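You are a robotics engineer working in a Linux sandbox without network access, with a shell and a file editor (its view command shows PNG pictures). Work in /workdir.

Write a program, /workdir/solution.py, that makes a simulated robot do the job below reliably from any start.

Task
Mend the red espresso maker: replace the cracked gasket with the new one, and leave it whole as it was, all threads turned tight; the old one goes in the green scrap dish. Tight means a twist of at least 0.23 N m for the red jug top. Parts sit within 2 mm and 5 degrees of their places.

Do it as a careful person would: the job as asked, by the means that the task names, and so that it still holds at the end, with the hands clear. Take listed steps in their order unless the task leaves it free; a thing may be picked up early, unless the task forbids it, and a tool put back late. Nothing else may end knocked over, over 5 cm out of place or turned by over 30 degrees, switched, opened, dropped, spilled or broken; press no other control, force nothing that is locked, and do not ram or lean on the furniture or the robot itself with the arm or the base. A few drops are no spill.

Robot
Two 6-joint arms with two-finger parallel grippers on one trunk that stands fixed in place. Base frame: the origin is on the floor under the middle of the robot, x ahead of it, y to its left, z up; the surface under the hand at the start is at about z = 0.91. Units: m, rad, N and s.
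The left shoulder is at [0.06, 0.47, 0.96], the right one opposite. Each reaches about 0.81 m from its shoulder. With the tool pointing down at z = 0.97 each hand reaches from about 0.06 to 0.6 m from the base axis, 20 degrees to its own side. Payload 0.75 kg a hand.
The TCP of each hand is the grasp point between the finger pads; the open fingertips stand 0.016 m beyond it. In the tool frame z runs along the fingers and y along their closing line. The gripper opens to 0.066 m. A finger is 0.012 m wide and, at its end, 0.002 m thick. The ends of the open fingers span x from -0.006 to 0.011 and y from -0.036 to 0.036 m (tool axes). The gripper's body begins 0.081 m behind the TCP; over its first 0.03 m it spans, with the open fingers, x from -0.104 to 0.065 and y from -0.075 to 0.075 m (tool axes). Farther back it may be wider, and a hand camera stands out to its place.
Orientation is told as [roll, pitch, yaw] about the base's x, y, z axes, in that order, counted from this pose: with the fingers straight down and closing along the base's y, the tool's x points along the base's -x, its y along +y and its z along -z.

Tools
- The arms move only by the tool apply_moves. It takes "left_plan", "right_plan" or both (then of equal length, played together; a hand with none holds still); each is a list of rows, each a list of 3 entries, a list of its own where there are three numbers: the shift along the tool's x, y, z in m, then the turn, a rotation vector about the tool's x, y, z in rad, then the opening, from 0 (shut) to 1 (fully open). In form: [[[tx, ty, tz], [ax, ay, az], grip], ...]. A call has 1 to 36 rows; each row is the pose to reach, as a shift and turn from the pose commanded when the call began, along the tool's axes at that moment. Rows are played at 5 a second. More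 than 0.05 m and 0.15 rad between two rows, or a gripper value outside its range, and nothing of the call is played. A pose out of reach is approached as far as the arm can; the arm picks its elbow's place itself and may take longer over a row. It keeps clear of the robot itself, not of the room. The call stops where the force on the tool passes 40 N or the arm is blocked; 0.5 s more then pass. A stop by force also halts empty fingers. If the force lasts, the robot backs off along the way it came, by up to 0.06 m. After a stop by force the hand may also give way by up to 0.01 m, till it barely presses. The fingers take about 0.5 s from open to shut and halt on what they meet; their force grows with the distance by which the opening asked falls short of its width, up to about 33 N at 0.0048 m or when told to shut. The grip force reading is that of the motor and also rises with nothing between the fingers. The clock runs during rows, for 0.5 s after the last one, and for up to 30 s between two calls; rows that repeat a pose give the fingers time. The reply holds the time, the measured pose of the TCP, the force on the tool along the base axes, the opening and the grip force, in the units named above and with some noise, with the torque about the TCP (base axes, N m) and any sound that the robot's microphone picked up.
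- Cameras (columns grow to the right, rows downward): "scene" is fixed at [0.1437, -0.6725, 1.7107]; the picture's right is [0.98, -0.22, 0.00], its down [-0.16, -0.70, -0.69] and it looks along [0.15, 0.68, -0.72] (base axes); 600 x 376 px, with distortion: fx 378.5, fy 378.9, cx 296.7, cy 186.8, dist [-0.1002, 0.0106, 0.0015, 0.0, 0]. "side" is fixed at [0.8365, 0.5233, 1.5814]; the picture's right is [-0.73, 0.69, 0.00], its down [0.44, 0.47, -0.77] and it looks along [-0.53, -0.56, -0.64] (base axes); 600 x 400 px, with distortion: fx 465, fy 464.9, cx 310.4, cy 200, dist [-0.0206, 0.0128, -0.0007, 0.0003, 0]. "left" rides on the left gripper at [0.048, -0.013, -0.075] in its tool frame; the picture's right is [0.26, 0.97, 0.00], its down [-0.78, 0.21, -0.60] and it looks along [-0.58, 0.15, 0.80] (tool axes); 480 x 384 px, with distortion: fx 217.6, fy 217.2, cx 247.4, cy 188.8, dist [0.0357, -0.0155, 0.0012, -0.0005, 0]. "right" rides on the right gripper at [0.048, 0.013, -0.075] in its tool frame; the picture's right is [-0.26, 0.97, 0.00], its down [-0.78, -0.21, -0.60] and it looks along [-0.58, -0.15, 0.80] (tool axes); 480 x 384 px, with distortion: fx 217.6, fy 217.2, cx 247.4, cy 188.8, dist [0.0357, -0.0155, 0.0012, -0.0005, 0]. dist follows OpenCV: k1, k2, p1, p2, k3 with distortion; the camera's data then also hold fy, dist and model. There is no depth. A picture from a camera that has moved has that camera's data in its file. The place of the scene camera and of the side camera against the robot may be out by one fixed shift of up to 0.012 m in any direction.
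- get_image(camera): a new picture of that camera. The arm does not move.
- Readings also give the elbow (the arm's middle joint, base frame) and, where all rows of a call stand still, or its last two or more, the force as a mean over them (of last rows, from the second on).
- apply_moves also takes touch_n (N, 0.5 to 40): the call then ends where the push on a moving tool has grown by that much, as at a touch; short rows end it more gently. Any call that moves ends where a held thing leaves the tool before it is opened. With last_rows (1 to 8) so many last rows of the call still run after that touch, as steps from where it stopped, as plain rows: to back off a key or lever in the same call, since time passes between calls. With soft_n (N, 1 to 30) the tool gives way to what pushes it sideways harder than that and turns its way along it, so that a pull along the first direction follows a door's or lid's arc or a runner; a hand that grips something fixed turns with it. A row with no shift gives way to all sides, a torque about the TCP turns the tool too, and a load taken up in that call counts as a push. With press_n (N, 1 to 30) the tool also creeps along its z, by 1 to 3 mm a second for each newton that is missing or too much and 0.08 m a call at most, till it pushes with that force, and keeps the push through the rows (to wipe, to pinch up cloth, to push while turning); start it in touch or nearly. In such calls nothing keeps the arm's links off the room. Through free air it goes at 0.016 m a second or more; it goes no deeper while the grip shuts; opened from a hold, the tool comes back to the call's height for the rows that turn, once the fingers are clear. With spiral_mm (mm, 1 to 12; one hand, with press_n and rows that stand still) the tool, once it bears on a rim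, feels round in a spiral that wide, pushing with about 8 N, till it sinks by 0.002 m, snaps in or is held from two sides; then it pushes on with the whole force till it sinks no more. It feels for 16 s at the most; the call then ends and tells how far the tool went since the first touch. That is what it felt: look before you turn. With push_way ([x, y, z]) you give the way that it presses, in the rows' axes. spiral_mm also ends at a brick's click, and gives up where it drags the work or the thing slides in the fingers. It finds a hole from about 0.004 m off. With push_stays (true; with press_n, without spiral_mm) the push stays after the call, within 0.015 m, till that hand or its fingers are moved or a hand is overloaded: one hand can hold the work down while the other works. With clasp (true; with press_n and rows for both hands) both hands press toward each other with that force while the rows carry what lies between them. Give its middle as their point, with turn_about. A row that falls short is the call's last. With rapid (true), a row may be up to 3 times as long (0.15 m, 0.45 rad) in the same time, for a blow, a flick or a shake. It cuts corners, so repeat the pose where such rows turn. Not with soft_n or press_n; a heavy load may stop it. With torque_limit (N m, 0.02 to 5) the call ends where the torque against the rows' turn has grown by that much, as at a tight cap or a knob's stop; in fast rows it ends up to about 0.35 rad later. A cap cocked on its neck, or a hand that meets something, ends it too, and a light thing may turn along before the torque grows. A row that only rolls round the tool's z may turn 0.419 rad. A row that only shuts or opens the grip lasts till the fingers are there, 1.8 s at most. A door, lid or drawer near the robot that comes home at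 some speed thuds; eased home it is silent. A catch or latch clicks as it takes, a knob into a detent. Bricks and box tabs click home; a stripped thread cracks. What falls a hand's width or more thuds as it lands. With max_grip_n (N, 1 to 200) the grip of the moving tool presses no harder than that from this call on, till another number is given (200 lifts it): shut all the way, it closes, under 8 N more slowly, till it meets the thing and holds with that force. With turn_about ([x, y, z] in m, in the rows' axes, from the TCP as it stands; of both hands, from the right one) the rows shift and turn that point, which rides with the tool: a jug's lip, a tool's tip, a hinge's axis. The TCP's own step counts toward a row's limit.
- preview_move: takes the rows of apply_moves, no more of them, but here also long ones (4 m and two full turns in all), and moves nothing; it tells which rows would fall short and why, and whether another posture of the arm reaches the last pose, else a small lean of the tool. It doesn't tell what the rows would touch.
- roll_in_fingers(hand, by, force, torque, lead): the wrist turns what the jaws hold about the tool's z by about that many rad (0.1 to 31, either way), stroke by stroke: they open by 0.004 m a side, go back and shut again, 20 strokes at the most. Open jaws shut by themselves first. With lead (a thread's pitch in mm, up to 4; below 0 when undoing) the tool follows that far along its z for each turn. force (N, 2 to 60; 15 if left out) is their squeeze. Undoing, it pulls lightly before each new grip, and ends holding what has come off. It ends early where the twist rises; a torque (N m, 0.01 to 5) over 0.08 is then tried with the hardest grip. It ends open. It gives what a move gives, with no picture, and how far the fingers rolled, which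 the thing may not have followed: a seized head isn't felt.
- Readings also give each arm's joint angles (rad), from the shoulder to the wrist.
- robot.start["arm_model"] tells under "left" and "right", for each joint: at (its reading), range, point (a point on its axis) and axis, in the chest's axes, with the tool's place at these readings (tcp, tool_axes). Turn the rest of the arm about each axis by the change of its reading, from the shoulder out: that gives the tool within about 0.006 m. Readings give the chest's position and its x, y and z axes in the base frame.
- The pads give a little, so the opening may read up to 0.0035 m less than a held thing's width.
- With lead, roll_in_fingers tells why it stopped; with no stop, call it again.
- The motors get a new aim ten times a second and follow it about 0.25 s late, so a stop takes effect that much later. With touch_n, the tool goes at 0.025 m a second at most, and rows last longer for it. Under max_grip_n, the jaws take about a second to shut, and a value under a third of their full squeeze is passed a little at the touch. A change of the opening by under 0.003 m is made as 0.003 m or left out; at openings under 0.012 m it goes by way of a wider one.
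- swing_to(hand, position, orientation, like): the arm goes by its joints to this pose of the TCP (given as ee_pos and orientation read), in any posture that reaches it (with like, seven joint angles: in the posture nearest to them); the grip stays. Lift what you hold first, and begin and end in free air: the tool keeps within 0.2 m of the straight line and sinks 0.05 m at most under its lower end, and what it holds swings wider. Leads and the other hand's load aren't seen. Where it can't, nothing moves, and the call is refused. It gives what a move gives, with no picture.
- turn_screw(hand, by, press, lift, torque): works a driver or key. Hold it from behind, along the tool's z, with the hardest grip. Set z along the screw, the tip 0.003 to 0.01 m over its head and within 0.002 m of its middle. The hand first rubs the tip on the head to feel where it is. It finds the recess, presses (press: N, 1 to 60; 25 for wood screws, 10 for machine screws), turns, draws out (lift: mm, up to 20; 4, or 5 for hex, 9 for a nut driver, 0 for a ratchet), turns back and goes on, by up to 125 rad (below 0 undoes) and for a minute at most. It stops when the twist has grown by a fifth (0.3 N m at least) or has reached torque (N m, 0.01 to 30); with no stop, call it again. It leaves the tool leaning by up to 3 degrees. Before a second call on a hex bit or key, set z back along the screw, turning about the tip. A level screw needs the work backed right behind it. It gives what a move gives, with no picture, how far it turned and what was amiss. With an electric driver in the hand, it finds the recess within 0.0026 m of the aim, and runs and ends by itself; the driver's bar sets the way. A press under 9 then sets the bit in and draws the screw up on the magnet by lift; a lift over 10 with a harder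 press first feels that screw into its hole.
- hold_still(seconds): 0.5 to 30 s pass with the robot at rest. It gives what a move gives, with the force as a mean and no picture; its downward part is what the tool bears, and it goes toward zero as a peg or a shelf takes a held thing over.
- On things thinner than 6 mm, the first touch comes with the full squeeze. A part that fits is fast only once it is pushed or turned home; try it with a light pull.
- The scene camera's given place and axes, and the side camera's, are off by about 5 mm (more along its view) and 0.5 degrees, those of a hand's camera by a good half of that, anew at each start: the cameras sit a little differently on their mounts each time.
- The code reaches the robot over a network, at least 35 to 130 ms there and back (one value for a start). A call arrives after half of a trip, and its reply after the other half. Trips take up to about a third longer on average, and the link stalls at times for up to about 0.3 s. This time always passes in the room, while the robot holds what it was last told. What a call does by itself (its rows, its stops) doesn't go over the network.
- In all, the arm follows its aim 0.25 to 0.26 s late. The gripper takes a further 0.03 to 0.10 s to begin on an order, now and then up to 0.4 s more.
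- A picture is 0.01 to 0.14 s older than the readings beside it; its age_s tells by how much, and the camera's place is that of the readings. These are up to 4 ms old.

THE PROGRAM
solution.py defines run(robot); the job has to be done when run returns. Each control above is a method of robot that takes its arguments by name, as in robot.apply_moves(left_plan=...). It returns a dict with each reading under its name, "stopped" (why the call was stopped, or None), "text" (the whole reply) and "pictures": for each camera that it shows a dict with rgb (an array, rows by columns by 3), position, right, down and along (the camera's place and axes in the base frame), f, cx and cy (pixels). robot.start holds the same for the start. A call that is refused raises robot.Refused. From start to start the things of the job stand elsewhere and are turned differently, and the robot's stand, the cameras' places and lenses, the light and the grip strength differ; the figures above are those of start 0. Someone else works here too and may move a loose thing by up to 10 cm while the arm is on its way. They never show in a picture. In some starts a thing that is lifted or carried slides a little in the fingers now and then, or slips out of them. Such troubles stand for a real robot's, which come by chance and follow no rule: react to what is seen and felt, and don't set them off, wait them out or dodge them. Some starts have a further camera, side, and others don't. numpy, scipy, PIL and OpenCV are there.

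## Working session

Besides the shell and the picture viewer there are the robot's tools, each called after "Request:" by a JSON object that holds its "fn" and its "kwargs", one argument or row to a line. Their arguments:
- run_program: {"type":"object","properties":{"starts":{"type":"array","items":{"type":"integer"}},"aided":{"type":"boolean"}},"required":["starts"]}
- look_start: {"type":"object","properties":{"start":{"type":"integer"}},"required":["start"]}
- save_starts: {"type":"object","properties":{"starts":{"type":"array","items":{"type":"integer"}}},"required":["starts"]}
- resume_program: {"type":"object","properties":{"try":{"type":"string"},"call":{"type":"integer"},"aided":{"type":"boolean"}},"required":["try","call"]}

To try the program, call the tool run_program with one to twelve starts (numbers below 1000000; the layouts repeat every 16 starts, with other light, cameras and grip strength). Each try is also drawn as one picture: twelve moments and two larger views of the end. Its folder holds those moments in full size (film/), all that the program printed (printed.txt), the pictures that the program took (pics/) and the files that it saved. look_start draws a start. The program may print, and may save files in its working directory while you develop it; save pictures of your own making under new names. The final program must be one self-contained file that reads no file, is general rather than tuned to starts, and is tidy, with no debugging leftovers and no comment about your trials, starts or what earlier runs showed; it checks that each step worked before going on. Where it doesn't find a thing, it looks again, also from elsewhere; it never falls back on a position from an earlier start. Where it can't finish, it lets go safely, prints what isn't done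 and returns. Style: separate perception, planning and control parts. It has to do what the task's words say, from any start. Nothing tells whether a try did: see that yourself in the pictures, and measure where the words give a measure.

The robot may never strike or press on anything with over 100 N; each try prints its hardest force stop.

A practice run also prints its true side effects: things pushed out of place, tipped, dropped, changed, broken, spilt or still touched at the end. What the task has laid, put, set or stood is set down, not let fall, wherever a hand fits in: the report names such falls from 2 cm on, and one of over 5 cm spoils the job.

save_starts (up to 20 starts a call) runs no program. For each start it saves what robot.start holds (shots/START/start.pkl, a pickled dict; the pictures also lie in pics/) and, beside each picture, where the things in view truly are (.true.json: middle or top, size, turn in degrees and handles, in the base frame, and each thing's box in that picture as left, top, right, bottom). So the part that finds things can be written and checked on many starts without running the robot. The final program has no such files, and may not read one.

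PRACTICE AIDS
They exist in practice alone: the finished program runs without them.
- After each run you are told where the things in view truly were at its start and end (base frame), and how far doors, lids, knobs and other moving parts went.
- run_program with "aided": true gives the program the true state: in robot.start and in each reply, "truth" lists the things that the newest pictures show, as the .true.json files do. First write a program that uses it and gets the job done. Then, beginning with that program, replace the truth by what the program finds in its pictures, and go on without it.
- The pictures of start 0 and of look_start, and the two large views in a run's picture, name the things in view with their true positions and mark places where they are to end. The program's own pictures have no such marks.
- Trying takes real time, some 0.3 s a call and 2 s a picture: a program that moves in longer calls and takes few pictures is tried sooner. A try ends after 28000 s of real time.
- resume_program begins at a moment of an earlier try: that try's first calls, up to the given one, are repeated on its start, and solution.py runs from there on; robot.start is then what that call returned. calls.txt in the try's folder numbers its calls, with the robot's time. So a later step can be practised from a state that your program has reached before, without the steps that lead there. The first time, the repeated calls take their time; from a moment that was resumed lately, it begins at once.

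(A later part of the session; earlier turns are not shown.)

```bash
cd /workdir; cat src/e_plans.py src/d_chain.py
```

```text
# ----------------------------------------------------------------------------
# Planning: room for the hands
# ----------------------------------------------------------------------------

# Balls that cover a hand, in tool axes: x, y, z, radius. A finger's y counts from its inner face.
FINGER_BALLS = np.array([[0.0045, 0.002, 0.011, 0.006], [0.003, 0.005, -0.003, 0.011], [0.001, 0.009, -0.024, 0.017],
                         [0.0, 0.013, -0.052, 0.026]])
BODY_BALLS = np.array([[0.0, y, -0.108, 0.031] for y in (-0.05, -0.025, 0.0, 0.025, 0.05)] + [
    [0.053, -0.013, -0.082, 0.013], [0.053, 0.013, -0.082, 0.013], [-0.080, 0.0, -0.128, 0.031],
    [-0.045, 0.0, -0.135, 0.020], [0.0, 0.0, -0.150, 0.042], [0.0, 0.0, -0.200, 0.045]])


def hand_balls(tool, opening=FULL_OPENING):
    fingers = FINGER_BALLS + [0, opening / 2, 0, 0]
    balls = np.vstack([fingers, fingers * [1, -1, 1, 1], BODY_BALLS])
    return np.c_[tool.outward(balls[:, :3]), balls[:, 3]]


def clearance(balls, solids):
    aside = np.linalg.norm(balls[:, None, :2] - solids[:, :2], axis=2) - solids[:, 4]
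    beyond = np.maximum(solids[:, 2] - balls[:, 2:3], balls[:, 2:3] - solids[:, 3])
    return float((np.hypot(aside.clip(0), beyond.clip(0)) - balls[:, 3:]).min(initial=1.0))


def ball_gap(first, second):
    return float((np.linalg.norm(first[:, None, :3] - second[:, :3], axis=2) - first[:, 3:] - second[:, 3]).min())


def solid_gap(first, second):
    aside = np.linalg.norm(first[:, None, :2] - second[:, :2], axis=2) - first[:, 4:] - second[:, 4]
    beyond = np.maximum(second[:, 2] - first[:, 3:4], first[:, 2:3] - second[:, 3])
    return float(np.maximum(aside, beyond).min(initial=1.0))


def plan_route(chain, first, last, opening, solids, other_hand):
    """Joint angles to pass through, so that the hand keeps clear of the things and of the other hand."""
    def room(q):
        balls = hand_balls(chain.pose(q), opening)
        return min(clearance(balls, np.vstack([solids, WORKTOP])), ball_gap(balls, other_hand))

    def margin(route):
        ends, least = (room(first), room(last)), 1.0
        for a, b in zip([first] + route, route):
            for share in np.linspace(0, 1, 2 + int(np.abs(b - a).max() / 0.08)):
                q = a + share * (b - a)
                wanted = min([0.03] + [end + 0.05 * np.abs(q - at).max() - 0.004 for end, at in zip(ends, (first, last))])
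                least = min(least, room(q) - wanted)
        return least

    best = (-1.0, None)
    for up, down in ((0, 0), (0.4, 0), (0, 0.4), (0.4, 0.4), (1, 0), (0, 1), (1, 1)):
        route = [chain.tucked(q, share) for q, share in ((first, up), (last, down)) if share] + [last]
        best = max(best, (margin(route), route), key=lambda option: option[0])
        if best[0] >= 0:
            break
    if best[0] < -0.015:
        raise Trouble("there is no clear way for the hand")
    return best[1]


# ----------------------------------------------------------------------------
# Planning: the grips
# ----------------------------------------------------------------------------

FINGERTIP = np.array([0.0045, 0.0, 0.0166])
TIP_CORNERS = np.array([[0.00937, 0.0, 0.01717], [-0.00052, 0.0, 0.01604]])
LEVEL_PITCH = 0.115
KNOB_IN_HAND = np.array([0.001, 0.0, 0.007])
HOLD_PITCH, HOLD_HEIGHT, HOLD_DEPTH = math.radians(22), 0.0345, 0.0025
WATCH_BACK = 0.12
SPANNER_SLACK = 0.15

# How a thing is handled: the opening to come with, how far the fingertips reach below a flat thing's frame, the
# squeeze, the least and most that the jaws may then read, the heights of the first and last look on the way in, that
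# of the last look over its seat, that from which it is let go, the tool's pitches to choose from, and the slack on
# each of the tool's axes.
Style = namedtuple("Style", "opening depth force widths hover near seat_near drop pitches slack")
FLAT_PITCHES = [LEVEL_PITCH + lean for lean in (0, 0.15, -0.15, 0.3, -0.3, 0.45)]
RING_STYLE = Style(0.015, 0.0023, 12, (0.0038, 0.0056), 0.025, 0.006, 0.006, 0.0015, FLAT_PITCHES,
                   np.array([0.0015, 0.0007, 0.0005, 0.015, 0.02, 0.04]))
STYLES = {"jug": Style(0.033, 0.0, 200, (0.013, 0.017), 0.028, 0.004, 0.016, 0.0, [0, -0.15, -0.3, -0.45, -0.6],
                       np.array([0.001, 0.001, 0.0012, 0.008, 0.008, 0.05])),
          "plate": Style(FULL_OPENING, 0.0012, 10, (0.053, 0.0575), 0.025, 0.007, 0.005, 0.0005, FLAT_PITCHES,
                         np.array([0.002, 0.0007, 0.0005, 0.007, 0.02, 0.05])),
          "old gasket": RING_STYLE,
          "new gasket": RING_STYLE._replace(widths=(0.0029, 0.0052))}
SEAT_SLACK = np.array([0.0005, 0.0005, 0.0006, 0.008, 0.008, 0.01])


def grip_on(name, hand, pitch):
    """The tool's pose in a thing's frame: on the jug's knob, across the plate, or on a gasket's wall with the
    gasket on the side that the hand's camera faces."""
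    axes = tool_axes(0, pitch, 0)
    if name == "jug":
        return Pose(UP * KNOB_HEIGHT - axes @ KNOB_IN_HAND, axes)
    corners = TIP_CORNERS @ axes.T
    dipped = np.maximum(corners[:, 2].min() + 0.0025 - corners[:, 2], 0)
    tip = np.r_[dipped @ corners[:, :2] / dipped.sum(), corners[:, 2].min()]
    aside = 0.0 if name == "plate" else 0.0255 if hand == "right" else -0.0255
    return Pose(np.array([0, aside, -STYLES[name].depth]) - tip, axes)


def holder_pose(boiler, way, back=0.0):
    """Nearly level fingers round the boiler's waist, pointing along a bearing; or drawn back from there."""
    axes = tool_axes(0, HOLD_PITCH - math.pi / 2, way)
    rise = 0.5 * max(0.0, back - 0.06)
    return Pose(boiler.p + UP * (HOLD_HEIGHT + rise) + heading(way) * (HOLD_DEPTH - back) - axes @ FINGERTIP, axes)


class Spanner(namedtuple("Spanner", "sense flipped")):
    """The open hand as a spanner: one finger behind the handle, one against the lid's rim. Sense 1 loosens. Flipped,
    the two fingers change places."""

    def pose(self, jug, angle=0.0, slack=0.0, up=0.0):
        grip = Pose([0.0265, self.sense * 0.0142, 0.1315 + up], tool_axes(0, 0, self.sense * (math.radians(219.2) - slack)))
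        tool = jug.spun(self.sense * angle) @ grip
        return tool @ Pose([0.008, 0, 0]).spun(math.pi) if self.flipped else tool

    def stroke(self, chain, jug, span):
        """How far, up to a span, an arm can turn the jug in this way."""
        last = chain.posture(self.pose(jug, 0, SPANNER_SLACK, 0.022))
        for angle in np.linspace(0, span, 2 + int(span / 0.1)):
            q = chain.posture(self.pose(jug, angle))
            if q is None or last is None or abs(q[5] - last[5]) > 1:
                return max(0.0, angle - 0.15)
            last = q
        return span


def best_spanner(chain, jug, sense, span):
    spanners = (Spanner(sense, flipped) for flipped in (False, True))
    return max(((spanner.stroke(chain, jug, span), spanner) for spanner in spanners), key=lambda option: option[0])


def above(chain, place, height, roll=0.0):
    """The fingertips at a height over a place, pointing down, with the wrist rolled from its middle."""
    axes = tool_axes(0, 0, bearing(place - chain.shoulder) + roll)
    return Pose(np.r_[place[:2], COUNTER + height] - axes @ FINGERTIP, axes)


# Where the left hand looks from, as x, y, yaw: for the survey, whose last is its rest, and for things not yet found.
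LOOKOUTS = ((0.25, 0.28, 0.1), (0.27, 0.14, 0.6), (0.25, 0.45, 0.15))
FURTHER_LOOKOUTS = ((0.36, 0.12, 0.6), (0.40, 0.30, 0.2), (0.40, 0.48, 0.0), (0.30, 0.36, 0.7))


def lookouts(hand, places=LOOKOUTS):
    side = 1 if hand == "left" else -1
    return [Pose([x, side * y, COUNTER + 0.225], tool_axes(0, 0, -side * yaw)) for x, y, yaw in places]


def valve_lookouts(chain, boiler):
    """Poses with the camera on the valve's side of the boiler, then on its other sides."""
    for side in boiler.yaw + math.pi / 2 + np.radians([0, -90, 90, 180]):
        poses = (chain.leaned(Pose(boiler.p + heading(side) * 0.035 + UP * 0.195, tool_axes(0, 0, side + math.pi + roll)))
                 for roll in (0, 0.4, -0.4))
        yield from [pose for pose in poses if chain.posture(pose) is not None][:1]


# ----------------------------------------------------------------------------
# Planning: who does what, and where
# ----------------------------------------------------------------------------

# The tool's pose is place @ grip, from the thing's present place to the target.
Carry = namedtuple("Carry", "hand name grip target")
# The worker turns the jug from above while the helper, pointing along the way, holds the boiler. The valve then has
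# to lie beyond the helper's fingertips, and the handle may sweep only so far to either side.
Setup = namedtuple("Setup", "worker helper boiler way")

SPOTS = np.array([[x, y, COUNTER] for x in np.arange(0.29, 0.58, 0.015) for y in np.arange(-0.36, 0.54, 0.015)])
SPINS = np.radians(np.arange(0, 360, 15))
HEADROOM = 0.012
CRANK_SPAN = 1.25
HANDLE_FROM_WAY = np.radians([-42, -24])
HANDLE_SWEEP = math.radians(108)


class Planner:
    def __init__(self, world, chains):
        self.world, self.chains = world, chains

    def _distance(self, hand, points):
        return np.linalg.norm(np.atleast_2d(points)[:, :2] - self.chains[hand].shoulder[:2], axis=1)

    def nearest_hand(self, place):
        return min(HANDS, key=lambda hand: self._distance(hand, place)[0])

    def _shape(self, name):
        return sum((SOLIDS[part] for part in self.world.load(name)), [])

    def _gaps(self, radius, *without):
        """For each spot, the room that a thing of this radius has there."""
        solids = self.world.solids(*without)
        aside = np.linalg.norm(SPOTS[:, None, :2] - solids[:, :2], axis=2) - solids[:, 4]
        return np.minimum(aside.min(1), self.world.room(SPOTS) + 0.005) - radius

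    def spots(self, name, cost):
        """Free places on the counter for a thing, the best first. cost is one number for each of SPOTS."""
        load = self.world.load(name)
        gaps = self._gaps(SOLIDS[name][0][3], *load)
        cost = cost + 4 * np.maximum(0.055 - gaps, 0) + 3 * np.maximum(self.world.front + 0.11 - SPOTS[:, 0], 0)
        if "jug" not in load:
            cost = cost + 2 * np.maximum(0.135 - np.linalg.norm((SPOTS - self.world.places["jug"].p)[:, :2], axis=1), 0)
        return [lying(load[-1], SPOTS[k]) for k in np.argsort(cost) if gaps[k] > 0.02 and cost[k] < 10]

    def parking(self, name, hand):
        """Spots near the boiler for a part that is to go back, off the middle where the hands pass things on."""
        reach = self._distance(hand, SPOTS)
        cost = np.linalg.norm(SPOTS - self.world.places["boiler"].p, axis=1) + 0.1 * (np.abs(SPOTS[:, 1]) < 0.09)
        return self.spots(name, cost + 2 * np.maximum(reach - 0.44, 0) + 10 * ((reach > 0.51) | (reach < 0.24)))[:25]

    def jug_stand(self, held):
        """Where to stand the jug, which is in the hand already."""
        for spot in self.parking("jug", held.hand):
            carry = self.carry(held.hand, "jug", spot, grip=held.grip)
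            if carry:
                return carry.target
        raise Trouble("there is no place to stand the jug")

    def _raised_side(self, name, place):
        """The way to the side by which a gasket must be taken if it lies askew, or else None."""
        to_boiler = (self.world.places["boiler"].p - place.p) * [1, 1, 0]
        if name in SHADES and place.height > 0.05 and 0.004 < norm(to_boiler) < 0.03:
            return unit(to_boiler)
        return unit(place.R[:, 2] * [-1, -1, 0]) if name in SHADES and place.tilt > ASKEW else None

    def _stances(self, hand, name, place, grip, spins):
        """Of the grip's turns about the thing's axis, those at which the hand can work: cost, turn, the wrist's roll."""
        chain, style, world = self.chains[hand], STYLES[name], self.world
        body = placed(self._shape(name)[:1], place)
        under = [part for part, pose in world.places.items() if solid_gap(body, placed(SOLIDS[part], pose)) < 0.004]
        solids, found = world.solids(*world.load(name), *under), []
        side = self._raised_side(name, place)
        for spin in spins:
            tool = place.spun(spin) @ grip
            q = chain.posture(tool) if side is None or (tool.outward(FINGERTIP) - place.p) @ side > 0.016 else None
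            if q is not None and chain.posture(tool.shifted(UP * style.hover)) is not None:
                room = clearance(hand_balls(tool, style.opening), solids)
                if room > 0.005:
                    cost = 0.05 * abs(q[5]) + 20 * max(0, 0.025 - room) + 5 * max(0, chain.stretch(tool) - 0.55)
                    found.append((cost, spin, q[5]))
        return found

    def grip(self, name):
        """A hand and its grip for working on a thing where it is."""
        place = self.world.places[name]
        for pitch in STYLES[name].pitches:
            stances = [(cost, hand, spin) for hand in HANDS
                       for cost, spin, _ in self._stances(hand, name, place, grip_on(name, hand, pitch), SPINS)]
            if stances:
                _, hand, spin = min(stances)
                return hand, Pose([0, 0, 0]).spun(spin) @ grip_on(name, hand, pitch)
        raise Trouble(f"no hand reaches the {name}")

    def carry(self, hand, name, target, keep_turn=False, place=None, grip=None, pitches=6):
        """A way for one hand to bring a thing to a target, or None. With grip, the thing is in the hand already."""
        place = place or self.world.places[name]
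        if self._distance(hand, [place.p, target.p]).max() > 0.72:
            return None
        for base in [grip] if grip else [grip_on(name, hand, pitch) for pitch in STYLES[name].pitches[:pitches]]:
            starts = [(0, 0, 0)] if grip else self._stances(hand, name, place, base, SPINS)
            ends = starts and self._stances(hand, name, target, base, [s[1] for s in starts] if keep_turn else SPINS)
            pairs = sorted((a[0] + b[0] + 0.1 * abs(a[2] - b[2]), a[1], b[1]) for a in starts for b in ends
                           if a[1] == b[1] or not keep_turn)
            for _, first, last in pairs[:12]:
                carry = Carry(hand, name, Pose([0, 0, 0]).spun(first) @ base, target.spun(last - first))
                if self.path(carry, place) is not None:
                    return carry
        return None

    def relay(self, name, target, keep_turn, pitches):
        """A carry to a spot from where the other hand can go on to the target, or None."""
        place = self.world.places[name]
        giver = self.nearest_hand(place.p)
        taker = HANDS[giver == "left"]
        far = np.maximum(self._distance(giver, SPOTS), self._distance(taker, SPOTS))
        for spot in self.spots(name, 2 * far + 10 * (far > 0.66))[:25]:
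            carry = self.carry(taker, name, target, place=spot, pitches=pitches) and self.carry(giver, name, spot, pitches=pitches)
            if carry and self.carry(taker, name, target, keep_turn, carry.target, pitches=pitches):
                return carry
        return None

    def leg(self, name, targets, keep_turn):
        """The next carry that brings a thing toward one of the targets, and whether it is the last."""
        for pitches in (4, 6):
            for target in targets:
                for hand in sorted(HANDS, key=lambda hand: self._distance(hand, target.p)[0]):
                    carry = self.carry(hand, name, target, keep_turn, pitches=pitches)
                    if carry:
                        return carry, True
            carry = self.relay(name, targets[0], keep_turn, pitches) if targets else None
            if carry:
                return carry, False
        raise Trouble(f"no hand can bring the {name} to its place")

    def vantages(self, name):
        """Hands and their poses from which to search for a thing, the most promising first."""
        last, solids = self.world.places[name].p, self.world.solids()
        heights = (0.095, 0.135, 0.185) if name in ("plate", "boiler") else (0.185,)
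        for away in (0.0, 0.09, 0.18):
            for angle in np.linspace(0, 2 * math.pi, 1 + int(away / 0.018), endpoint=False):
                place = last + away * heading(angle)
                hand = self.nearest_hand(place)
                chain = self.chains[hand]
                poses = (chain.leaned(above(chain, place, height)) for height in heights
                         if height > 0.18 or place[0] < self.world.front + 0.03 or self.world.room(place)[0] > 0.02)
                usable = [pose for pose in poses if chain.posture(pose) is not None and clearance(hand_balls(pose), solids) > 0.015]
                if usable and in_work_area(place):
                    yield hand, usable[0]

    def path(self, carry, place):
        """The thing's poses from just above a place to just above the target, as low as it may go; or None."""
        chain, world, name = self.chains[carry.hand], self.world, carry.name
        shape, solids = self._shape(name), np.vstack([world.solids(*world.load(name)), WORKTOP])
        if solid_gap(placed(shape, carry.target)[3:5], solids) < 0.01:
            return None
        rolls = [wrapped((end @ carry.grip).yaw + math.pi - bearing(end.p - chain.shoulder)) for end in (place, carry.target)]
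        spin = rolls[1] - rolls[0] + bearing(carry.target.p - chain.shoulder) - bearing(place.p - chain.shoulder)
        shift = (carry.target.p - place.p) * [1, 1, 0]
        shares = np.linspace(0, 1, 2 + int(max(norm(shift) / 0.018, abs(spin) / 0.15)))
        options = []
        for bow in (0, 0.06, -0.06, 0.12, -0.12)[:5 if norm(shift) > 0.1 else 1]:
            points = place.p + np.outer(shares, shift) + np.outer(np.sin(math.pi * shares) ** 0.7 * bow, unit(np.cross(UP, shift)))
            poses = [upright(x, y, 0, place.yaw + share * spin) for (x, y, _), share in zip(points, shares)]
            heights = np.array([self._clear_height(pose, shape, carry, solids) for pose in poses])
            heights = np.max([heights, np.r_[heights[1:], 0], np.r_[place.height, heights[:-1]]], 0)
            if world.load(name) == ["jug"]:
                heights = np.maximum.accumulate(heights[::-1])[::-1]
            poses = [pose.shifted(UP * height) for pose, height in zip(poses, heights)]
            overhangs = bow and points[1:-1, 0].min() < world.front + 0.05
            if not overhangs and all(chain.posture(pose @ carry.grip, FULL_REACH - 0.003) is not None for pose in poses):
                options.append((heights.max() + 0.1 * abs(bow), poses))
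        return min(options, key=lambda option: option[0])[1] if options else None

    def _clear_height(self, pose, shape, carry, solids):
        """The height to which a thing must be raised from a pose, so that it and the hand pass over what is there."""
        balls, body = hand_balls(pose @ carry.grip, STYLES[carry.name].opening), placed(shape, pose)
        parts = np.vstack([body[:, [0, 1, 2, 4]], balls - np.outer(balls[:, 3], [0, 0, 1, 0])])
        over = np.linalg.norm(parts[:, None, :2] - solids[:, :2], axis=2) < parts[:, 3:] + solids[:, 4] + 0.012
        height = ((solids[:, 3] - parts[:, 2:3])[over]).max() + HEADROOM
        unknown = self.world.room(pose.p)[0] < shape[0][3]
        return max(height, COUNTER + 0.04 - body[:, 2].min()) if unknown else height

    def setup(self):
        """Where the pot is to stand for both hands to work at it, as near to its present place as may be."""
        boiler, load = self.world.places["boiler"], ("jug", "boiler")
        spots, home = np.vstack([boiler.p, SPOTS]), self.world.home or boiler
        gaps = np.r_[0.04, self._gaps(0.039, *load)]
        ways, options = np.radians(np.arange(-120, 121, 6)), []
        for worker, helper in (HANDS, HANDS[::-1]):
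            near, far = self._distance(worker, spots), self._distance(helper, spots)
            base = (6 * np.linalg.norm(spots - boiler.p, axis=1) + 3 * np.linalg.norm(spots - home.p, axis=1)
                    + 10 * np.maximum(near - 0.46, 0) + 10 * np.maximum(far - 0.74, 0) + 20 * np.maximum(0.04 - gaps, 0))
            for k in np.flatnonzero((gaps > 0.02) & (0.27 < near) & (near < 0.5) & (far < 0.81)):
                for way in ways[np.abs(wrapped(ways - bearing(spots[k] - self.chains[helper].shoulder))) < 1.0]:
                    as_it_is = k == 0 and HANDLE_FROM_WAY[0] <= wrapped(boiler.yaw - way) <= HANDLE_FROM_WAY[1]
                    yaw = boiler.yaw if as_it_is else way + HANDLE_FROM_WAY.mean()
                    cost = base[k] + 0.5 * (not as_it_is) + 0.2 * abs(wrapped(yaw - boiler.yaw))
                    options.append((cost, worker, helper, k, yaw, way))
        solids, best = self.world.solids(*load), (math.inf, None)
        for cost, worker, helper, k, yaw, way in sorted(options):
            if cost >= best[0]:
                break
            setup = Setup(worker, helper, upright(*spots[k, :2], 0, yaw), way)
            best = min(best, (cost + self._strain(setup, solids), setup), key=lambda option: option[0])
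        if best[1] is None:
            raise Trouble("there is no place where both hands can work at the pot")
        return best[1]

    def _strain(self, setup, solids):
        """How awkward a setup is for the hands; infinite if they can't work there."""
        worker, helper, boiler = self.chains[setup.worker], self.chains[setup.helper], setup.boiler
        strain = 0.0
        for back in (0.0, 0.03, 0.06, WATCH_BACK):
            tool = holder_pose(boiler, setup.way, back)
            q, balls = helper.posture(tool), hand_balls(tool)
            low = balls[(balls[:, 2] - balls[:, 3] < COUNTER + 0.045) & (balls[:, 0] > self.world.front + 0.04)]
            room = min(clearance(balls, solids), (self.world.room(low) - low[:, 3] + 0.01).min(initial=1.0))
            if q is None or abs(q[4]) < 0.22 or room < 0.008:
                return math.inf
            strain = max(strain, 30 * max(0, 0.025 - room) + 2 * max(0, 0.35 - abs(q[4])))
        for sense, first, last in ((1, 0.0, CRANK_SPAN), (-1, CRANK_SPAN, -0.7)):
            stroke, spanner = best_spanner(worker, boiler.spun(first), sense, abs(last - first))
            if stroke < abs(last - first):
                return math.inf
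            strain += 0.1 * spanner.flipped
        if worker.posture(above(worker, boiler.p, 0.172)) is None:
            return math.inf
        return strain if any(self.carry(hand, "jug", self.world.jug_on(boiler), True) for hand in HANDS) else math.inf


# ----------------------------------------------------------------------------
# Planning: the arms' kinematics
# ----------------------------------------------------------------------------

JOINTS = [0, 1, 3, 4, 5, 6]
STIFFNESS = np.array([125.0, 280.0, 250.0, 95.0, 90.0, 11.0])
FAR_REACH, FULL_REACH = 0.592, 0.603


class Chain:
    """An arm's kinematics, from the model that the robot gives."""

    def __init__(self, start, hand):
        model = start["arm_model"][hand]
        chest = Pose(start["chest position"], squared_up(np.array(start["chest axes"]).T))
        self.zero = np.array(model["at"])[JOINTS]
        self.axes = unit(np.array(model["axis"])[JOINTS]) @ chest.R.T
        self.points = chest.outward(np.array(model["point"])[JOINTS])
        self.tool = chest @ Pose(model["tcp"], squared_up(np.array(model["tool_axes"]).T))
        self.limits = np.array(model["range"])[JOINTS]
        self.shoulder = self.points[1]
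        tool, axes, points = self.links(np.zeros(6))
        self.sense = math.copysign(1, axes[0, 2])
        self.upper_arm, self.forearm = norm(points[2] - points[1]), norm(points[4] - points[2])
        self.elbow_set = math.atan2(points[2, 0] - points[1, 0], points[2, 2] - points[1, 2])
        self.wrist = tool.inward(points[4])

    def links(self, q):
        """The tool's pose, and each joint's axis and a point on it."""
        R, shift, axes, points = np.eye(3), np.zeros(3), [], []
        for axis, point, angle in zip(self.axes, self.points, q - self.zero):
            axes.append(R @ axis)
            points.append(R @ point + shift)
            r = turn(axis * angle)
            shift = shift + R @ (point - r @ point)
            R = R @ r
        return Pose(shift, R) @ self.tool, np.array(axes), np.array(points)

    def pose(self, q):
        return self.links(q)[0]

    def jacobian(self, q):
        pose, axes, points = self.links(q)
        return pose, np.vstack([np.cross(axes, pose.p - points).T, axes.T])

    def solve(self, goal, q):
        """Joint angles near q for a pose, and by how much they miss it."""
        q, weight = np.array(q, float), np.repeat([1.0, 0.2], 3)
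        for _ in range(60):
            pose, jacobian = self.jacobian(q)
            miss, jacobian = pose.step_to(goal) * weight, jacobian * weight[:, None]
            if norm(miss) < 2e-6:
                break
            step = np.linalg.solve(jacobian.T @ jacobian + 2e-5 * np.eye(6), jacobian.T @ miss)
            q = np.clip(q + step * min(1, 0.3 / (np.abs(step).max() + 1e-12)), self.limits[:, 0], self.limits[:, 1])
        return q, norm(miss)

    def stretch(self, goal):
        """How far the wrist is from the shoulder at a pose."""
        return norm(goal.outward(self.wrist) - self.shoulder)

    def posture(self, goal, reach=FAR_REACH):
        """Joint angles for a pose, with the elbow up and well within the joints' ranges; None if there are none."""
        offset = goal.outward(self.wrist) - self.shoulder
        a, b, c = self.upper_arm, self.forearm, norm(offset)
        if not 0.22 < c < reach:
            return None
        swivel, lean = bearing(offset), math.acos(offset[2] / c)
        upper = lean - math.acos((a * a + c * c - b * b) / (2 * a * c)) - self.elbow_set
        fore = lean + math.acos((b * b + c * c - a * a) / (2 * b * c))
        hand = (turn(UP * swivel) @ turn([0, fore, 0])).T @ goal.R
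        flip = math.copysign(1, hand[0, 2])
        q = np.array([swivel, upper, fore - upper, math.atan2(flip * hand[1, 2], flip * hand[0, 2]),
                      flip * math.acos(np.clip(hand[2, 2], -1, 1)), math.atan2(flip * hand[2, 1], -flip * hand[2, 0])])
        q[[0, 3, 5]] *= self.sense
        return q if (q > self.limits[:, 0] + 0.15).all() and (q < self.limits[:, 1] - 0.15).all() else None

    def leaned(self, goal, reach=FAR_REACH):
        """The pose, with the tool leaning outward as far as it must to be reached."""
        axis = np.cross(heading(bearing(goal.p - self.shoulder)), UP)
        for angle in np.arange(0, 1.1, 0.04):
            pose = goal.swung(goal.p, axis * angle)
            if self.stretch(pose) < reach:
                break
        return pose

    def tucked(self, q, share):
        """The arm drawn up and back by a share of the way to its rest."""
        shoulder, elbow = share * (np.array([-0.35, 1.55]) - q[1:3])
        wrist = np.clip(q[4] - (shoulder + elbow) * math.cos(q[3]), -1.7, 2.05)
        return np.array([q[0], q[1] + shoulder, q[2] + elbow, q[3], wrist, q[5]])

    def give(self, q, force):
        """How far the commands must lie beyond the joints for the tool to press down with a force."""
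        return -force * self.jacobian(q)[1][2] / STIFFNESS

    def load(self, q):
        """The lever of the arm's own weight at each joint, roughly, in m."""
        pose, axes, points = self.links(q)
        masses = ((1, (points[1] + points[2]) / 2, 0.25), (2, points[3], 0.3), (4, pose.outward([0, 0, -0.11]), 0.45))
        lever = np.zeros(6)
        for last, centre, share in masses:
            lever[:last + 1] -= share * np.cross(axes[:last + 1], centre - points[:last + 1])[:, 2]
        return lever


JOINT_SCATTER = np.array([0.0010, 0.0013, 0.0022, 0.0016, 0.0022, 0.0014])


def best_joint_step(effect, miss):
    """A joint that is moved at all lands with some scatter, so only those move that are worth it."""
    options = []
    for code in range(1, 64):
        used = np.array([bool(code >> k & 1) for k in range(6)])
        step = np.zeros(6)
        step[used] = np.linalg.solve(effect[:, used].T @ effect[:, used] + np.eye(used.sum()) / 0.05 ** 2,
                                     effect[:, used].T @ miss)
        left = miss - effect @ step
        cost = (left ** 2).sum() + ((effect * JOINT_SCATTER * used) ** 2).sum() + norm(step / 0.05) ** 2
        options.append((max(np.abs(left).max(), 0.7), float(cost), code, step))
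    return min(options)[3]
```

```bash
cd /workdir; cat src/c_world.py; cat dev/hook2.py dev/mk.sh dev/x8.py
```

```text
# ----------------------------------------------------------------------------
# Perception: what is known of the whole scene
# ----------------------------------------------------------------------------

# Upright cylinders that cover each thing, in its own frame: x, bottom, top, radius.
RING_SOLIDS = [[0.0, -RING_THICKNESS, 0.0, RING_OUTER]]
SOLIDS = {"boiler": [[0.0, 0.0, 0.067, 0.039]],
          "jug": [[0.0, 0.049, 0.140, 0.038], [0.0, 0.140, 0.157, 0.009], [-0.040, 0.120, 0.131, 0.006],
                  [0.049, 0.114, 0.128, 0.008], [0.063, 0.077, 0.125, 0.007]],
          "plate": [[0.0, -0.0031, 0.0021, 0.028]],
          "old gasket": RING_SOLIDS,
          "new gasket": RING_SOLIDS,
          "dish": [[0.0, 0.0, 0.018, 0.070]],
          "box": [[x, 0.0, 0.024, 0.028] for x in (-0.025, 0.0, 0.025)]}
WORKTOP = np.array([[0.0, 0.0, 0.0, COUNTER, 10.0]])

# Heights of the floors that things are laid on, and of each part's frame in its seat on the boiler.
FLOORS = {"dish": 0.004, "box": 0.020}
SEATS = {"old gasket": 0.0625, "new gasket": 0.0625, "plate": 0.0644, "jug": 0.006}
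FLAT_PARTS = ("old gasket", "new gasket", "plate")
SHADES = {"old gasket": brownness, "new gasket": whiteness}
THREAD = 3 * math.pi


def placed(shape, pose):
    """A thing's cylinders in the base frame: x, y, bottom, top, radius."""
    shape = np.array(shape)
    feet = pose.outward(np.c_[shape[:, 0], np.zeros(len(shape)), shape[:, 1]])
    return np.c_[feet, feet[:, 2] + shape[:, 2] - shape[:, 1], shape[:, 3]]


def lying(name, place, floor=0.0):
    return upright(place[0], place[1], floor - SOLIDS[name][0][1])


def as_it_lies(pose):
    return pose if pose.tilt > ASKEW else levelled(pose)


def lies_as_seated(name, pose):
    return abs(pose.height - SEATS[name]) < 0.0015 and pose.tilt < 0.02


class World:
    """Where the things are, as far as the pictures have told."""

    def __init__(self):
        self.counter = CounterMap()
        self.places = {}
        self.twist = 0.0  # How far the jug is unscrewed from tight; None while it is off.
        self.home = None  # Where the boiler stood when the pot was first touched.
        self.room_map = None
        self.front = None  # The x of the counter's front edge.

    # What follows from the places

    def solids(self, *without):
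        return np.vstack([np.zeros((0, 5))] + [placed(SOLIDS[name], pose) for name, pose in self.places.items()
                                                if name not in without])

    def load(self, name):
        """The things that come along when this one is lifted."""
        return ["jug", "boiler"] if name == "jug" and self.twist is not None else [name]

    def seat(self, name):
        return self.places["boiler"].shifted(UP * SEATS[name])

    def off_seat(self, name):
        """How far a part that lies on the open boiler is from its middle; infinite if it lies elsewhere."""
        place = self.places.get(name)
        on_top = place is not None and abs(place.height - SEATS[name]) < 0.01
        return apart(place, self.places["boiler"]) if on_top else math.inf

    def seated(self, name):
        return self.off_seat(name) < 0.0016 and lies_as_seated(name, self.places[name])

    def in_dish(self, name):
        place = self.places[name]
        return apart(place, self.places["dish"]) < 0.03 and place.height < 0.012 and place.tilt < 0.1

    def jug_on(self, boiler):
        """The jug's pose as it is now screwed on, for a pose of the boiler."""
        return boiler.shifted(UP * SEATS["jug"] * np.clip(self.twist / THREAD, 0, 1)).spun(self.twist)

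    def chart(self):
        """Works out the room on the counter, with the things of the job thought away."""
        bare = self.counter.bare()
        extent = cv2.fillConvexPoly(np.zeros_like(bare), cv2.convexHull(cv2.findNonZero(cv2.erode(bare, disc(8)))), 1)
        for x, y, _, _, radius in self.solids("jug"):
            column, row = (np.array([x, y]) - MAP_ORIGIN) / MAP_STEP
            cv2.circle(bare, (round(column), round(row)), round((radius + 0.022) / MAP_STEP), 1, -1)
        bare = cv2.morphologyEx(bare, cv2.MORPH_CLOSE, disc(12)) & cv2.dilate(extent, disc(5))
        self.front = MAP_ORIGIN[0] + MAP_STEP * np.median(bare.argmax(1)[bare.any(1)])
        self.room_map = cv2.distanceTransform(np.pad(bare[1:-1, 1:-1], 1), cv2.DIST_L2, 5) * MAP_STEP

    def room(self, points):
        """How far points are from the counter's edge and from everything that is no part of the job."""
        cells = (np.atleast_2d(points)[:, :2] - MAP_ORIGIN) / MAP_STEP
        return map_coordinates(self.room_map, cells.T[::-1], order=0)

    # Changes

    def note(self, name, pose):
        if name == "jug" and self.twist is not None:
            self.places["boiler"] = upright(pose.p[0], pose.p[1], 0, pose.yaw - self.twist)
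        elif name == "boiler" or name == "plate" and lies_as_seated(name, pose):
            shift = (pose.p - self.places["boiler"].p) * [1, 1, 0]
            stack = ["boiler"] + [part for part in FLAT_PARTS if self.off_seat(part) < 0.015]
            self.places.update({part: self.places[part].shifted(shift) for part in stack})
        self.places[name] = pose

    def touched(self):
        self.home = self.home or self.places["boiler"]

    def turn_jug(self, angle):
        """Notes that the jug has been turned on its thread."""
        self.twist += angle
        self.places["jug"] = self.jug_on(self.places["boiler"])

    def opened(self):
        """Notes that the jug has come off, and lays bare the parts that were shut in."""
        self.twist = None
        self.places.update({name: self.seat(name) for name in ("old gasket", "plate")})

    def put(self, name, pose):
        """Notes that a thing has been let go. A jug that stands on the boiler is at the start of its thread."""
        boiler = self.places["boiler"]
        if self.load(name) == ["jug"] and apart(pose, boiler) < 0.015:
            for part in FLAT_PARTS:
                if self.off_seat(part) < 0.015:
                    del self.places[part]
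            self.twist = THREAD + wrapped(pose.yaw - boiler.yaw - THREAD)
            self.places["jug"] = self.jug_on(boiler)
        else:
            self.note(name, pose)

    def dropped(self, name, pose):
        self.put(name, lying(self.load(name)[-1], pose.p).spun(pose.yaw))

    # Looking

    def discover(self, name):
        """Looks for a large thing in all the views of the map; tells whether it was seen."""
        views = self.counter.views
        sightings = [find_block(views, name)] if name in BLOCKS else (find_jug(view, None) for view in views[::-1])
        pose = next(filter(None, sightings), None)
        if pose is not None:
            self.note(name, pose)
        return pose is not None

    def sight_held(self, name, view, guess, fingertips):
        """The pose of a thing in the fingers, which may have slid from the guess; None if it isn't seen."""
        if name == "plate":
            return self.sight(name, view, guess, 0.008)
        if name in SHADES:
            ring, share = fit_ring(view, SHADES[name], guess, [0.0003, 0.0003, 0.0005, 0.1, 0.1, 0.1], (9, 5, 2.5, 2), fingertips)
            return ring if share > RING_FIT else None
        jug, _, share = fit_edges(view, guess, [0.003, 0.003, 0.003, 0, 0, 0], jug_edges, (15, 8, 4, 3))
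        return jug if share > 0.6 else None

    def sight(self, name, view, guess, reach):
        """A thing's pose in a view, within reach of the guess; None if it isn't seen there."""
        if name == "jug":
            return find_jug(view, guess)
        if name == "boiler":
            return find_funnel(view, guess, reach)
        if name in BLOCKS:
            pose = find_block([view], name)
            return guess if pose and apart(pose, guess) < 0.01 else pose
        pose = find_plate(view, guess, reach) if name == "plate" else find_ring(view, SHADES[name], guess, reach)
        return pose and pose.spun(guess.yaw - pose.yaw)

    def recheck(self, name, view):
        """Looks for a thing at its last known place, then wherever it may have come to lie; tells whether it was seen."""
        last = self.places[name]
        guesses = [(last, 0.015)]
        if name == "boiler":
            if self.off_seat("plate") < 0.015:
                return self.recheck("plate", view)
            guesses.append((last, 0.12))
        elif name in FLAT_PARTS:
            guesses += [(lying(name, last.p, floor), 0.13) for floor in (0.0, FLOORS["box"], LIP_HEIGHT)]
        for guess, reach in guesses:
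            pose = self.sight(name, view, guess, reach)
            if pose is not None and self.room(pose.p)[0] > 0:
                boiler = name in SHADES and pose.height > 0.05 and find_funnel(view, upright(*pose.p[:2]), 0.03)
                if boiler:
                    self.note("boiler", boiler.spun(self.places["boiler"].yaw))
                self.note(name, pose)
                return True
        return False

    def align(self, view):
        """Corrects the pot's place across the line of sight of a view from the side; tells whether it was there."""
        jug = self.places["jug"]
        seen, _, share = fit_edges(view, jug, [0.003, 0.003, 0.003, 0, 0, 0], jug_edges, (12, 8, 4, 3))
        across = unit(np.cross(UP, jug.p - view.pose.p))
        if share > 0.4:
            self.note("jug", jug.shifted(across * (across @ (seen.p - jug.p))))
        return share > 0.4

    def read_valve(self, view):
        """Takes the boiler's turn from its valve, and the least twist that agrees with it; tells whether it did."""
        boiler = valve_yaw(view, self.places["boiler"])
        if boiler is not None:
            self.places["boiler"] = boiler
            if self.twist is not None:
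                self.twist = math.pi / 2 + wrapped(self.places["jug"].yaw - boiler.yaw - math.pi / 2)
        return boiler is not None
import pickle, time, glob, traceback, sys
np.set_printoptions(suppress=True, linewidth=200, precision=4)
class Logged:
    def __init__(s, robot):
        s.r = robot; s.start = robot.start; s.Refused = robot.Refused; s.n = 0; s.pics = 0; s.truth = s.start.get('truth'); s.log = []
    def __getattr__(s, name):
        if name.startswith('__'): raise AttributeError(name)
        def f(**k):
            s.n += 1; s.pics += name == 'get_image'
            t0 = time.time(); r = getattr(s.r, name)(**k); SPENT[name] = SPENT.get(name, 0) + time.time() - t0
            s.log.append((s.n, name, {a: b for a, b in k.items() if 'plan' not in a}, {a: b for a, b in r.items() if a != 'pictures'}))
            if r.get('truth'): s.truth = r['truth']
            if r.get('stopped'): say('STOPPED', r['stopped'][:150])
            t = r.get('text', '')
            for line in t.splitlines():
                if 'sound' in line.lower() or 'heard' in line.lower() or 'microphone' in line.lower(): say('SOUND', line[:150])
            return r
        return f
    def __getstate__(s): return {'n': s.n, 'pics': s.pics}
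    def __setstate__(s, d): s.__dict__.update(d)
ROBOT = None; VIEWS = []; SPENT = {}
def fmt(step): return '%s mm %s deg' % ((step[:3] * 1000).round(1), np.degrees(step[3:]).round(1))
def fpose(P): return '(%.1f %.1f h%.1f t%.1f y%.0f)' % (P.p[0] * 1000, P.p[1] * 1000, P.height * 1000, math.degrees(P.tilt), math.degrees(P.yaw))
def say(*a):
    print(ROBOT.n if ROBOT else '', *[fpose(x) if isinstance(x, Pose) else '%.4f' % x if isinstance(x, float) else x for x in a], flush=True)
TRUE_NAMES = {'jug': 'red jug top', 'boiler': 'two-cup boiler', 'plate': 'plate', 'old gasket': 'cracked', 'new gasket': 'new gasket', 'dish': 'dish', 'box': 'box'}
def truth(name):
    for t in (ROBOT.truth or []) if ROBOT else []:
        if TRUE_NAMES[name] in t['name']: return 'T %s y%s t%s %s' % (t.get('centre'), t.get('yaw'), t.get('tilt'), t.get('foot_top_z'))
    return ''
def _wrap(cls, name, after):
    old = getattr(cls, name)
    def new(self, *a, **k):
        n = ROBOT.n if ROBOT else 0; r = old(self, *a, **k); after(self, a, r, n); return r
    setattr(cls, name, new)
def _look(arm, a, v, n):
    v.n = ROBOT.n; v.truth = ROBOT.truth; v.tool = arm.pose; c = View.__new__(View); c.__dict__.update(view_state(v)); VIEWS.append(c)
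    if not v.located: say('   not located', arm.hand)
_wrap(Arm, 'look', _look)
_wrap(Arm, 'settle', lambda arm, a, r, n: (VERBOSE or not r or ROBOT.n - n > 6) and say('   settle', r, ROBOT.n - n, fmt(arm.miss(a[0]))))
_wrap(Arm, 'shut', lambda arm, a, r, n: VERBOSE and say('   shut', r))
_wrap(World, 'recheck', lambda w, a, r, n: (VERBOSE or not r) and say('   recheck', a[0], r, w.places[a[0]], truth(a[0])))
_wrap(World, 'align', lambda w, a, r, n: (VERBOSE or not r) and say('   align', r, w.places['boiler'], truth('boiler')))
_wrap(World, 'sight_held', lambda w, a, r, n: (VERBOSE or not r) and say('   held', a[0], r, 'guess', a[2], truth(a[0])))
def view_state(v): return {k: x for k, x in v.__dict__.items() if k not in ('smooth', 'light', 'colour')}
def view_restore(v, d):
    v.__dict__.update(d); v.smooth = cv2.GaussianBlur(v.rgb.astype(np.float32), (0, 0), 0.6); v.light = v.smooth.mean(2); v.colour = v.smooth / (v.level * np.exp(v.tint))
View.__getstate__ = view_state; View.__setstate__ = view_restore
class Dumper(pickle.Pickler):
    def persistent_id(s, o): return o.__name__ if isinstance(o, type) and globals().get(o.__name__) is o else None
class Loader(pickle.Unpickler):
    def persistent_load(s, n): return globals()[n]
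def _flat(o): return (_make, (type(o).__name__,), o.__getstate__() if type(o).__name__ in ('View', 'Logged') else o.__dict__)
def to_plain(o, memo):
    n = type(o).__name__
    if id(o) in memo: return memo[id(o)]
    if globals().get(n) is type(o):
        if isinstance(o, tuple): return {'__tuple': n, 'v': [to_plain(x, memo) for x in o]}
        r = memo[id(o)] = {'__class': n}
        d = o.__getstate__() if n in ('View', 'Logged') else o.__dict__
        r['d'] = {k: (None if n == 'Link' and k == 'readings' else to_plain(x, memo)) for k, x in d.items()}; return r
    if isinstance(o, dict):
        r = memo[id(o)] = {}; r.update({k: to_plain(x, memo) for k, x in o.items()}); return r
    if isinstance(o, list): return [to_plain(x, memo) for x in o]
    return o
def from_plain(o, memo):
    if id(o) in memo: return memo[id(o)]
    if isinstance(o, dict):
        if '__tuple' in o: return globals()[o['__tuple']](*[from_plain(x, memo) for x in o['v']])
        if '__class' in o:
            c = globals()[o['__class']]; r = memo[id(o)] = c.__new__(c); d = {k: from_plain(x, memo) for k, x in o['d'].items()}
            r.__setstate__(d) if o['__class'] in ('View', 'Logged') else r.__dict__.update(d); return r
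        r = memo[id(o)] = {}; r.update({k: from_plain(x, memo) for k, x in o.items()}); return r
    if isinstance(o, list): return [from_plain(x, memo) for x in o]
    return o
def save(o, f): pickle.dump(to_plain(o, {}), open(f, 'wb'))
def fetch(f): return from_plain(pickle.load(open(f, 'rb')), {})
def run(robot):
    global ROBOT
    ROBOT = Logged(robot); t0 = time.time(); first = 0
    if RESUME and robot.start['clock'] > 1:
        import re
        for f in sorted(glob.glob('/workdir/runs/*/printed.txt')):
            for m in re.finditer(r'== STEP (\d+) .* clock (\S+)', open(f).read()):
                if -0.1 < robot.start['clock'] - float(m[2]) < 4 and f.split('/')[3] in RESUME: first, folder = int(m[1]), f[:-12]
        print('RESUMED', folder, first); job = fetch(folder + '/state%d.pkl' % first)
        ROBOT.n = job.link.robot.n; job.link.robot = ROBOT; job.link.readings = robot.start
        job.world.__dict__.setdefault('home', job.__dict__.get('home')); job.hands.__dict__.setdefault('pinch_depth', 0.0002)
    else: job = Job(ROBOT)
    try:
        for k, (what, step) in list(enumerate(job.steps()))[first:LAST + 1]:
            say('== STEP', k, what, 'pics', ROBOT.pics, '%.0fs' % (time.time() - t0), 'clock', job.link.readings['clock']); save(job, 'state%d.pkl' % k); job.persist(step)
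        save(job, 'state%d.pkl' % (k + 1)); k < 8 or job.withdraw(); say('== DONE', 'pics', ROBOT.pics, '%.0fs' % (time.time() - t0))
    except Trouble as e: say('== TROUBLE', e); print(''.join(traceback.format_tb(e.__traceback__)[-3:]))
    except Exception: traceback.print_exc(file=sys.stdout, limit=-4)
    finally:
        say('TIME %.0f cpu %.0f' % (time.time() - t0, time.process_time()), {a: round(b) for a, b in SPENT.items()})
        save(VIEWS, 'views.pkl'); pickle.dump(ROBOT.log, open('log.pkl', 'wb')); save(job, 'stateX.pkl')
#!/bin/bash
# mk.sh VERBOSE [RESUME] [LAST] [extra file]
cd /workdir
(cat src/*.py; echo "VERBOSE = ${1:-0}; RESUME = ${2:-None}; LAST = ${3:-99}"; cat dev/hook2.py; [ -n "$4" ] && cat $4) > solution.py
python3 -m py_compile solution.py && python3 -m pyflakes solution.py 2>/dev/null | head
def T_(key): return [t for t in ROBOT.truth if key in t['name']][0]
def tw():
    j, b = T_('red jug top'), T_('two-cup boiler')
    return (j['yaw'] - b['yaw'] + 90) % 360 - 90, b['yaw'], j['foot_top_z'], j['centre'][2]
def fine(self, sense, span, limit, step=0.05):
    world, hands, arm = self.world, self.hands, self.arms[self.setup.worker]
    jug = world.places["jug"]
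    span, spanner = best_spanner(arm.chain, jug, sense, span)
    hands.travel(arm, arm.chain.leaned(spanner.pose(jug, 0, SPANNER_SLACK, 0.05)), FULL_OPENING)
    torque = 0.0; out = []
    for up in (0.022, 0.0):
        jug = hands.confirm(arm, "jug")
        goal = spanner.pose(jug, 0, SPANNER_SLACK, up)
        arm.move(goal, 0.005 + up / 4)
        arm.settle(goal, CRANK_SLACK)
    arm.move(spanner.pose(jug, 0, 0.05), twist=0.04); angle = -0.05
    while angle < span - 0.01 and torque < limit:
        d = step if sense < 0 or angle < 0.5 else 0.25
        arm.follow([spanner.pose(jug, angle + d * share) for share in (0.5, 1)])
        angle, torque = angle + d, arm.wrist_torque
        t = tw(); out.append('%d:%02d' % (t[0], torque * 100))
    say('FINE', sense, ' '.join(out), t[1:], hands.other(arm).opening)
    hands.other(arm).look()
    angle = max(0.0, angle + sense * wrapped(arm.pose.yaw - spanner.pose(jug, angle).yaw))
    world.turn_jug(sense * angle)
    up = max(0.0, arm.pose.height - spanner.pose(jug).height - 0.002)
    arm.move(spanner.pose(jug, angle, SPANNER_SLACK, up), twist=0.05)
    arm.move(arm.chain.leaned(arm.pose.shifted(UP * (0.04 - up))), 0.008)
    hands.inspect(arm, 'jug')
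def steps(self):
    global SNUG, FIRST_CRANK
    SNUG = math.radians(42); FIRST_CRANK = math.radians(80)
    world, hands = self.world, self.hands
    mode = VARIANTS[T_('jug')['yaw']]; say('MODE', mode)
    def reseat(lift):
        def step():
            if world.twist < SNUG: self.loosen()
            worker, helper = self.arms[self.setup.worker], self.arms[self.setup.helper]
            hands.retire(helper)
            top = THREAD + OVERTURN if lift else math.radians(470)
            self.twirl(worker, (top - world.twist) / 2); hands.let_go(worker, "jug")
            self.twirl(worker, top - world.twist); worker.relax(); say('TOP', tw())
            if lift:
                standing = worker.pose; jug = world.places['jug']
                worker.rise(lift, 0.003); worker.look(); say('LIFTED', tw())
                back = standing.swung(jug.p, UP * -OVERTURN)
                worker.move(back.shifted(UP * lift)); worker.settle(back.shifted(UP * min(lift, 0.01)), SEAT_SLACK)
                worker.move(back.shifted(UP * -0.004), 0.003); world.turn_jug(-OVERTURN); say('SET', tw())
            hands.let_go(worker, "jug")
        return step
    def test(again):
        def step():
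            self.spin_down(); self.arrange()
            with self.boiler_held():
                fine(self, -1, min(2.2, HANDLE_SWEEP + wrapped(world.places['jug'].yaw - self.setup.way)), 0.45)
                fine(self, 1, math.radians(62) - world.twist if again else 0.3, 1.5, 0.08)
        return ('test', step)
    def off():
        global shows_old_gasket
        shows_old_gasket = lambda *a: tw()[2][0] > 0.972
        keep = dict(world.places); self.take_jug_off()
        for part in ('plate', 'old gasket'):
            if part in keep: world.places[part] = keep[part]
    first = [("find", self.survey)]
    if mode[0] == 'lift':
        return first + [('a', reseat(mode[1])), test(True), ('b', reseat(mode[2])), test(False)]
    first += [("off", self.take_jug_off), ("plate", self.park_plate)]
    if mode[0] == 'empty':
        return first + [("scrap", self.scrap_gasket), ("jug", self.fit_jug), test(True), ('off', off), ("jug", self.fit_jug), test(False)]
    return first + [("jug", self.fit_jug), test(True), ('off', off), ("plate", lambda: self.fit('plate')), ("jug", self.fit_jug), test(False)]
Job.steps = steps
VARIANTS = {-35.0: ('lift', 0, 0.003), -116.0: ('lift', 0, 0.003), -105.0: ('empty',), -54.0: ('gasket',), -146.0: ('lift', 0.019, 0.019), -139.0: ('lift', 0.003, 0.019)}
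```

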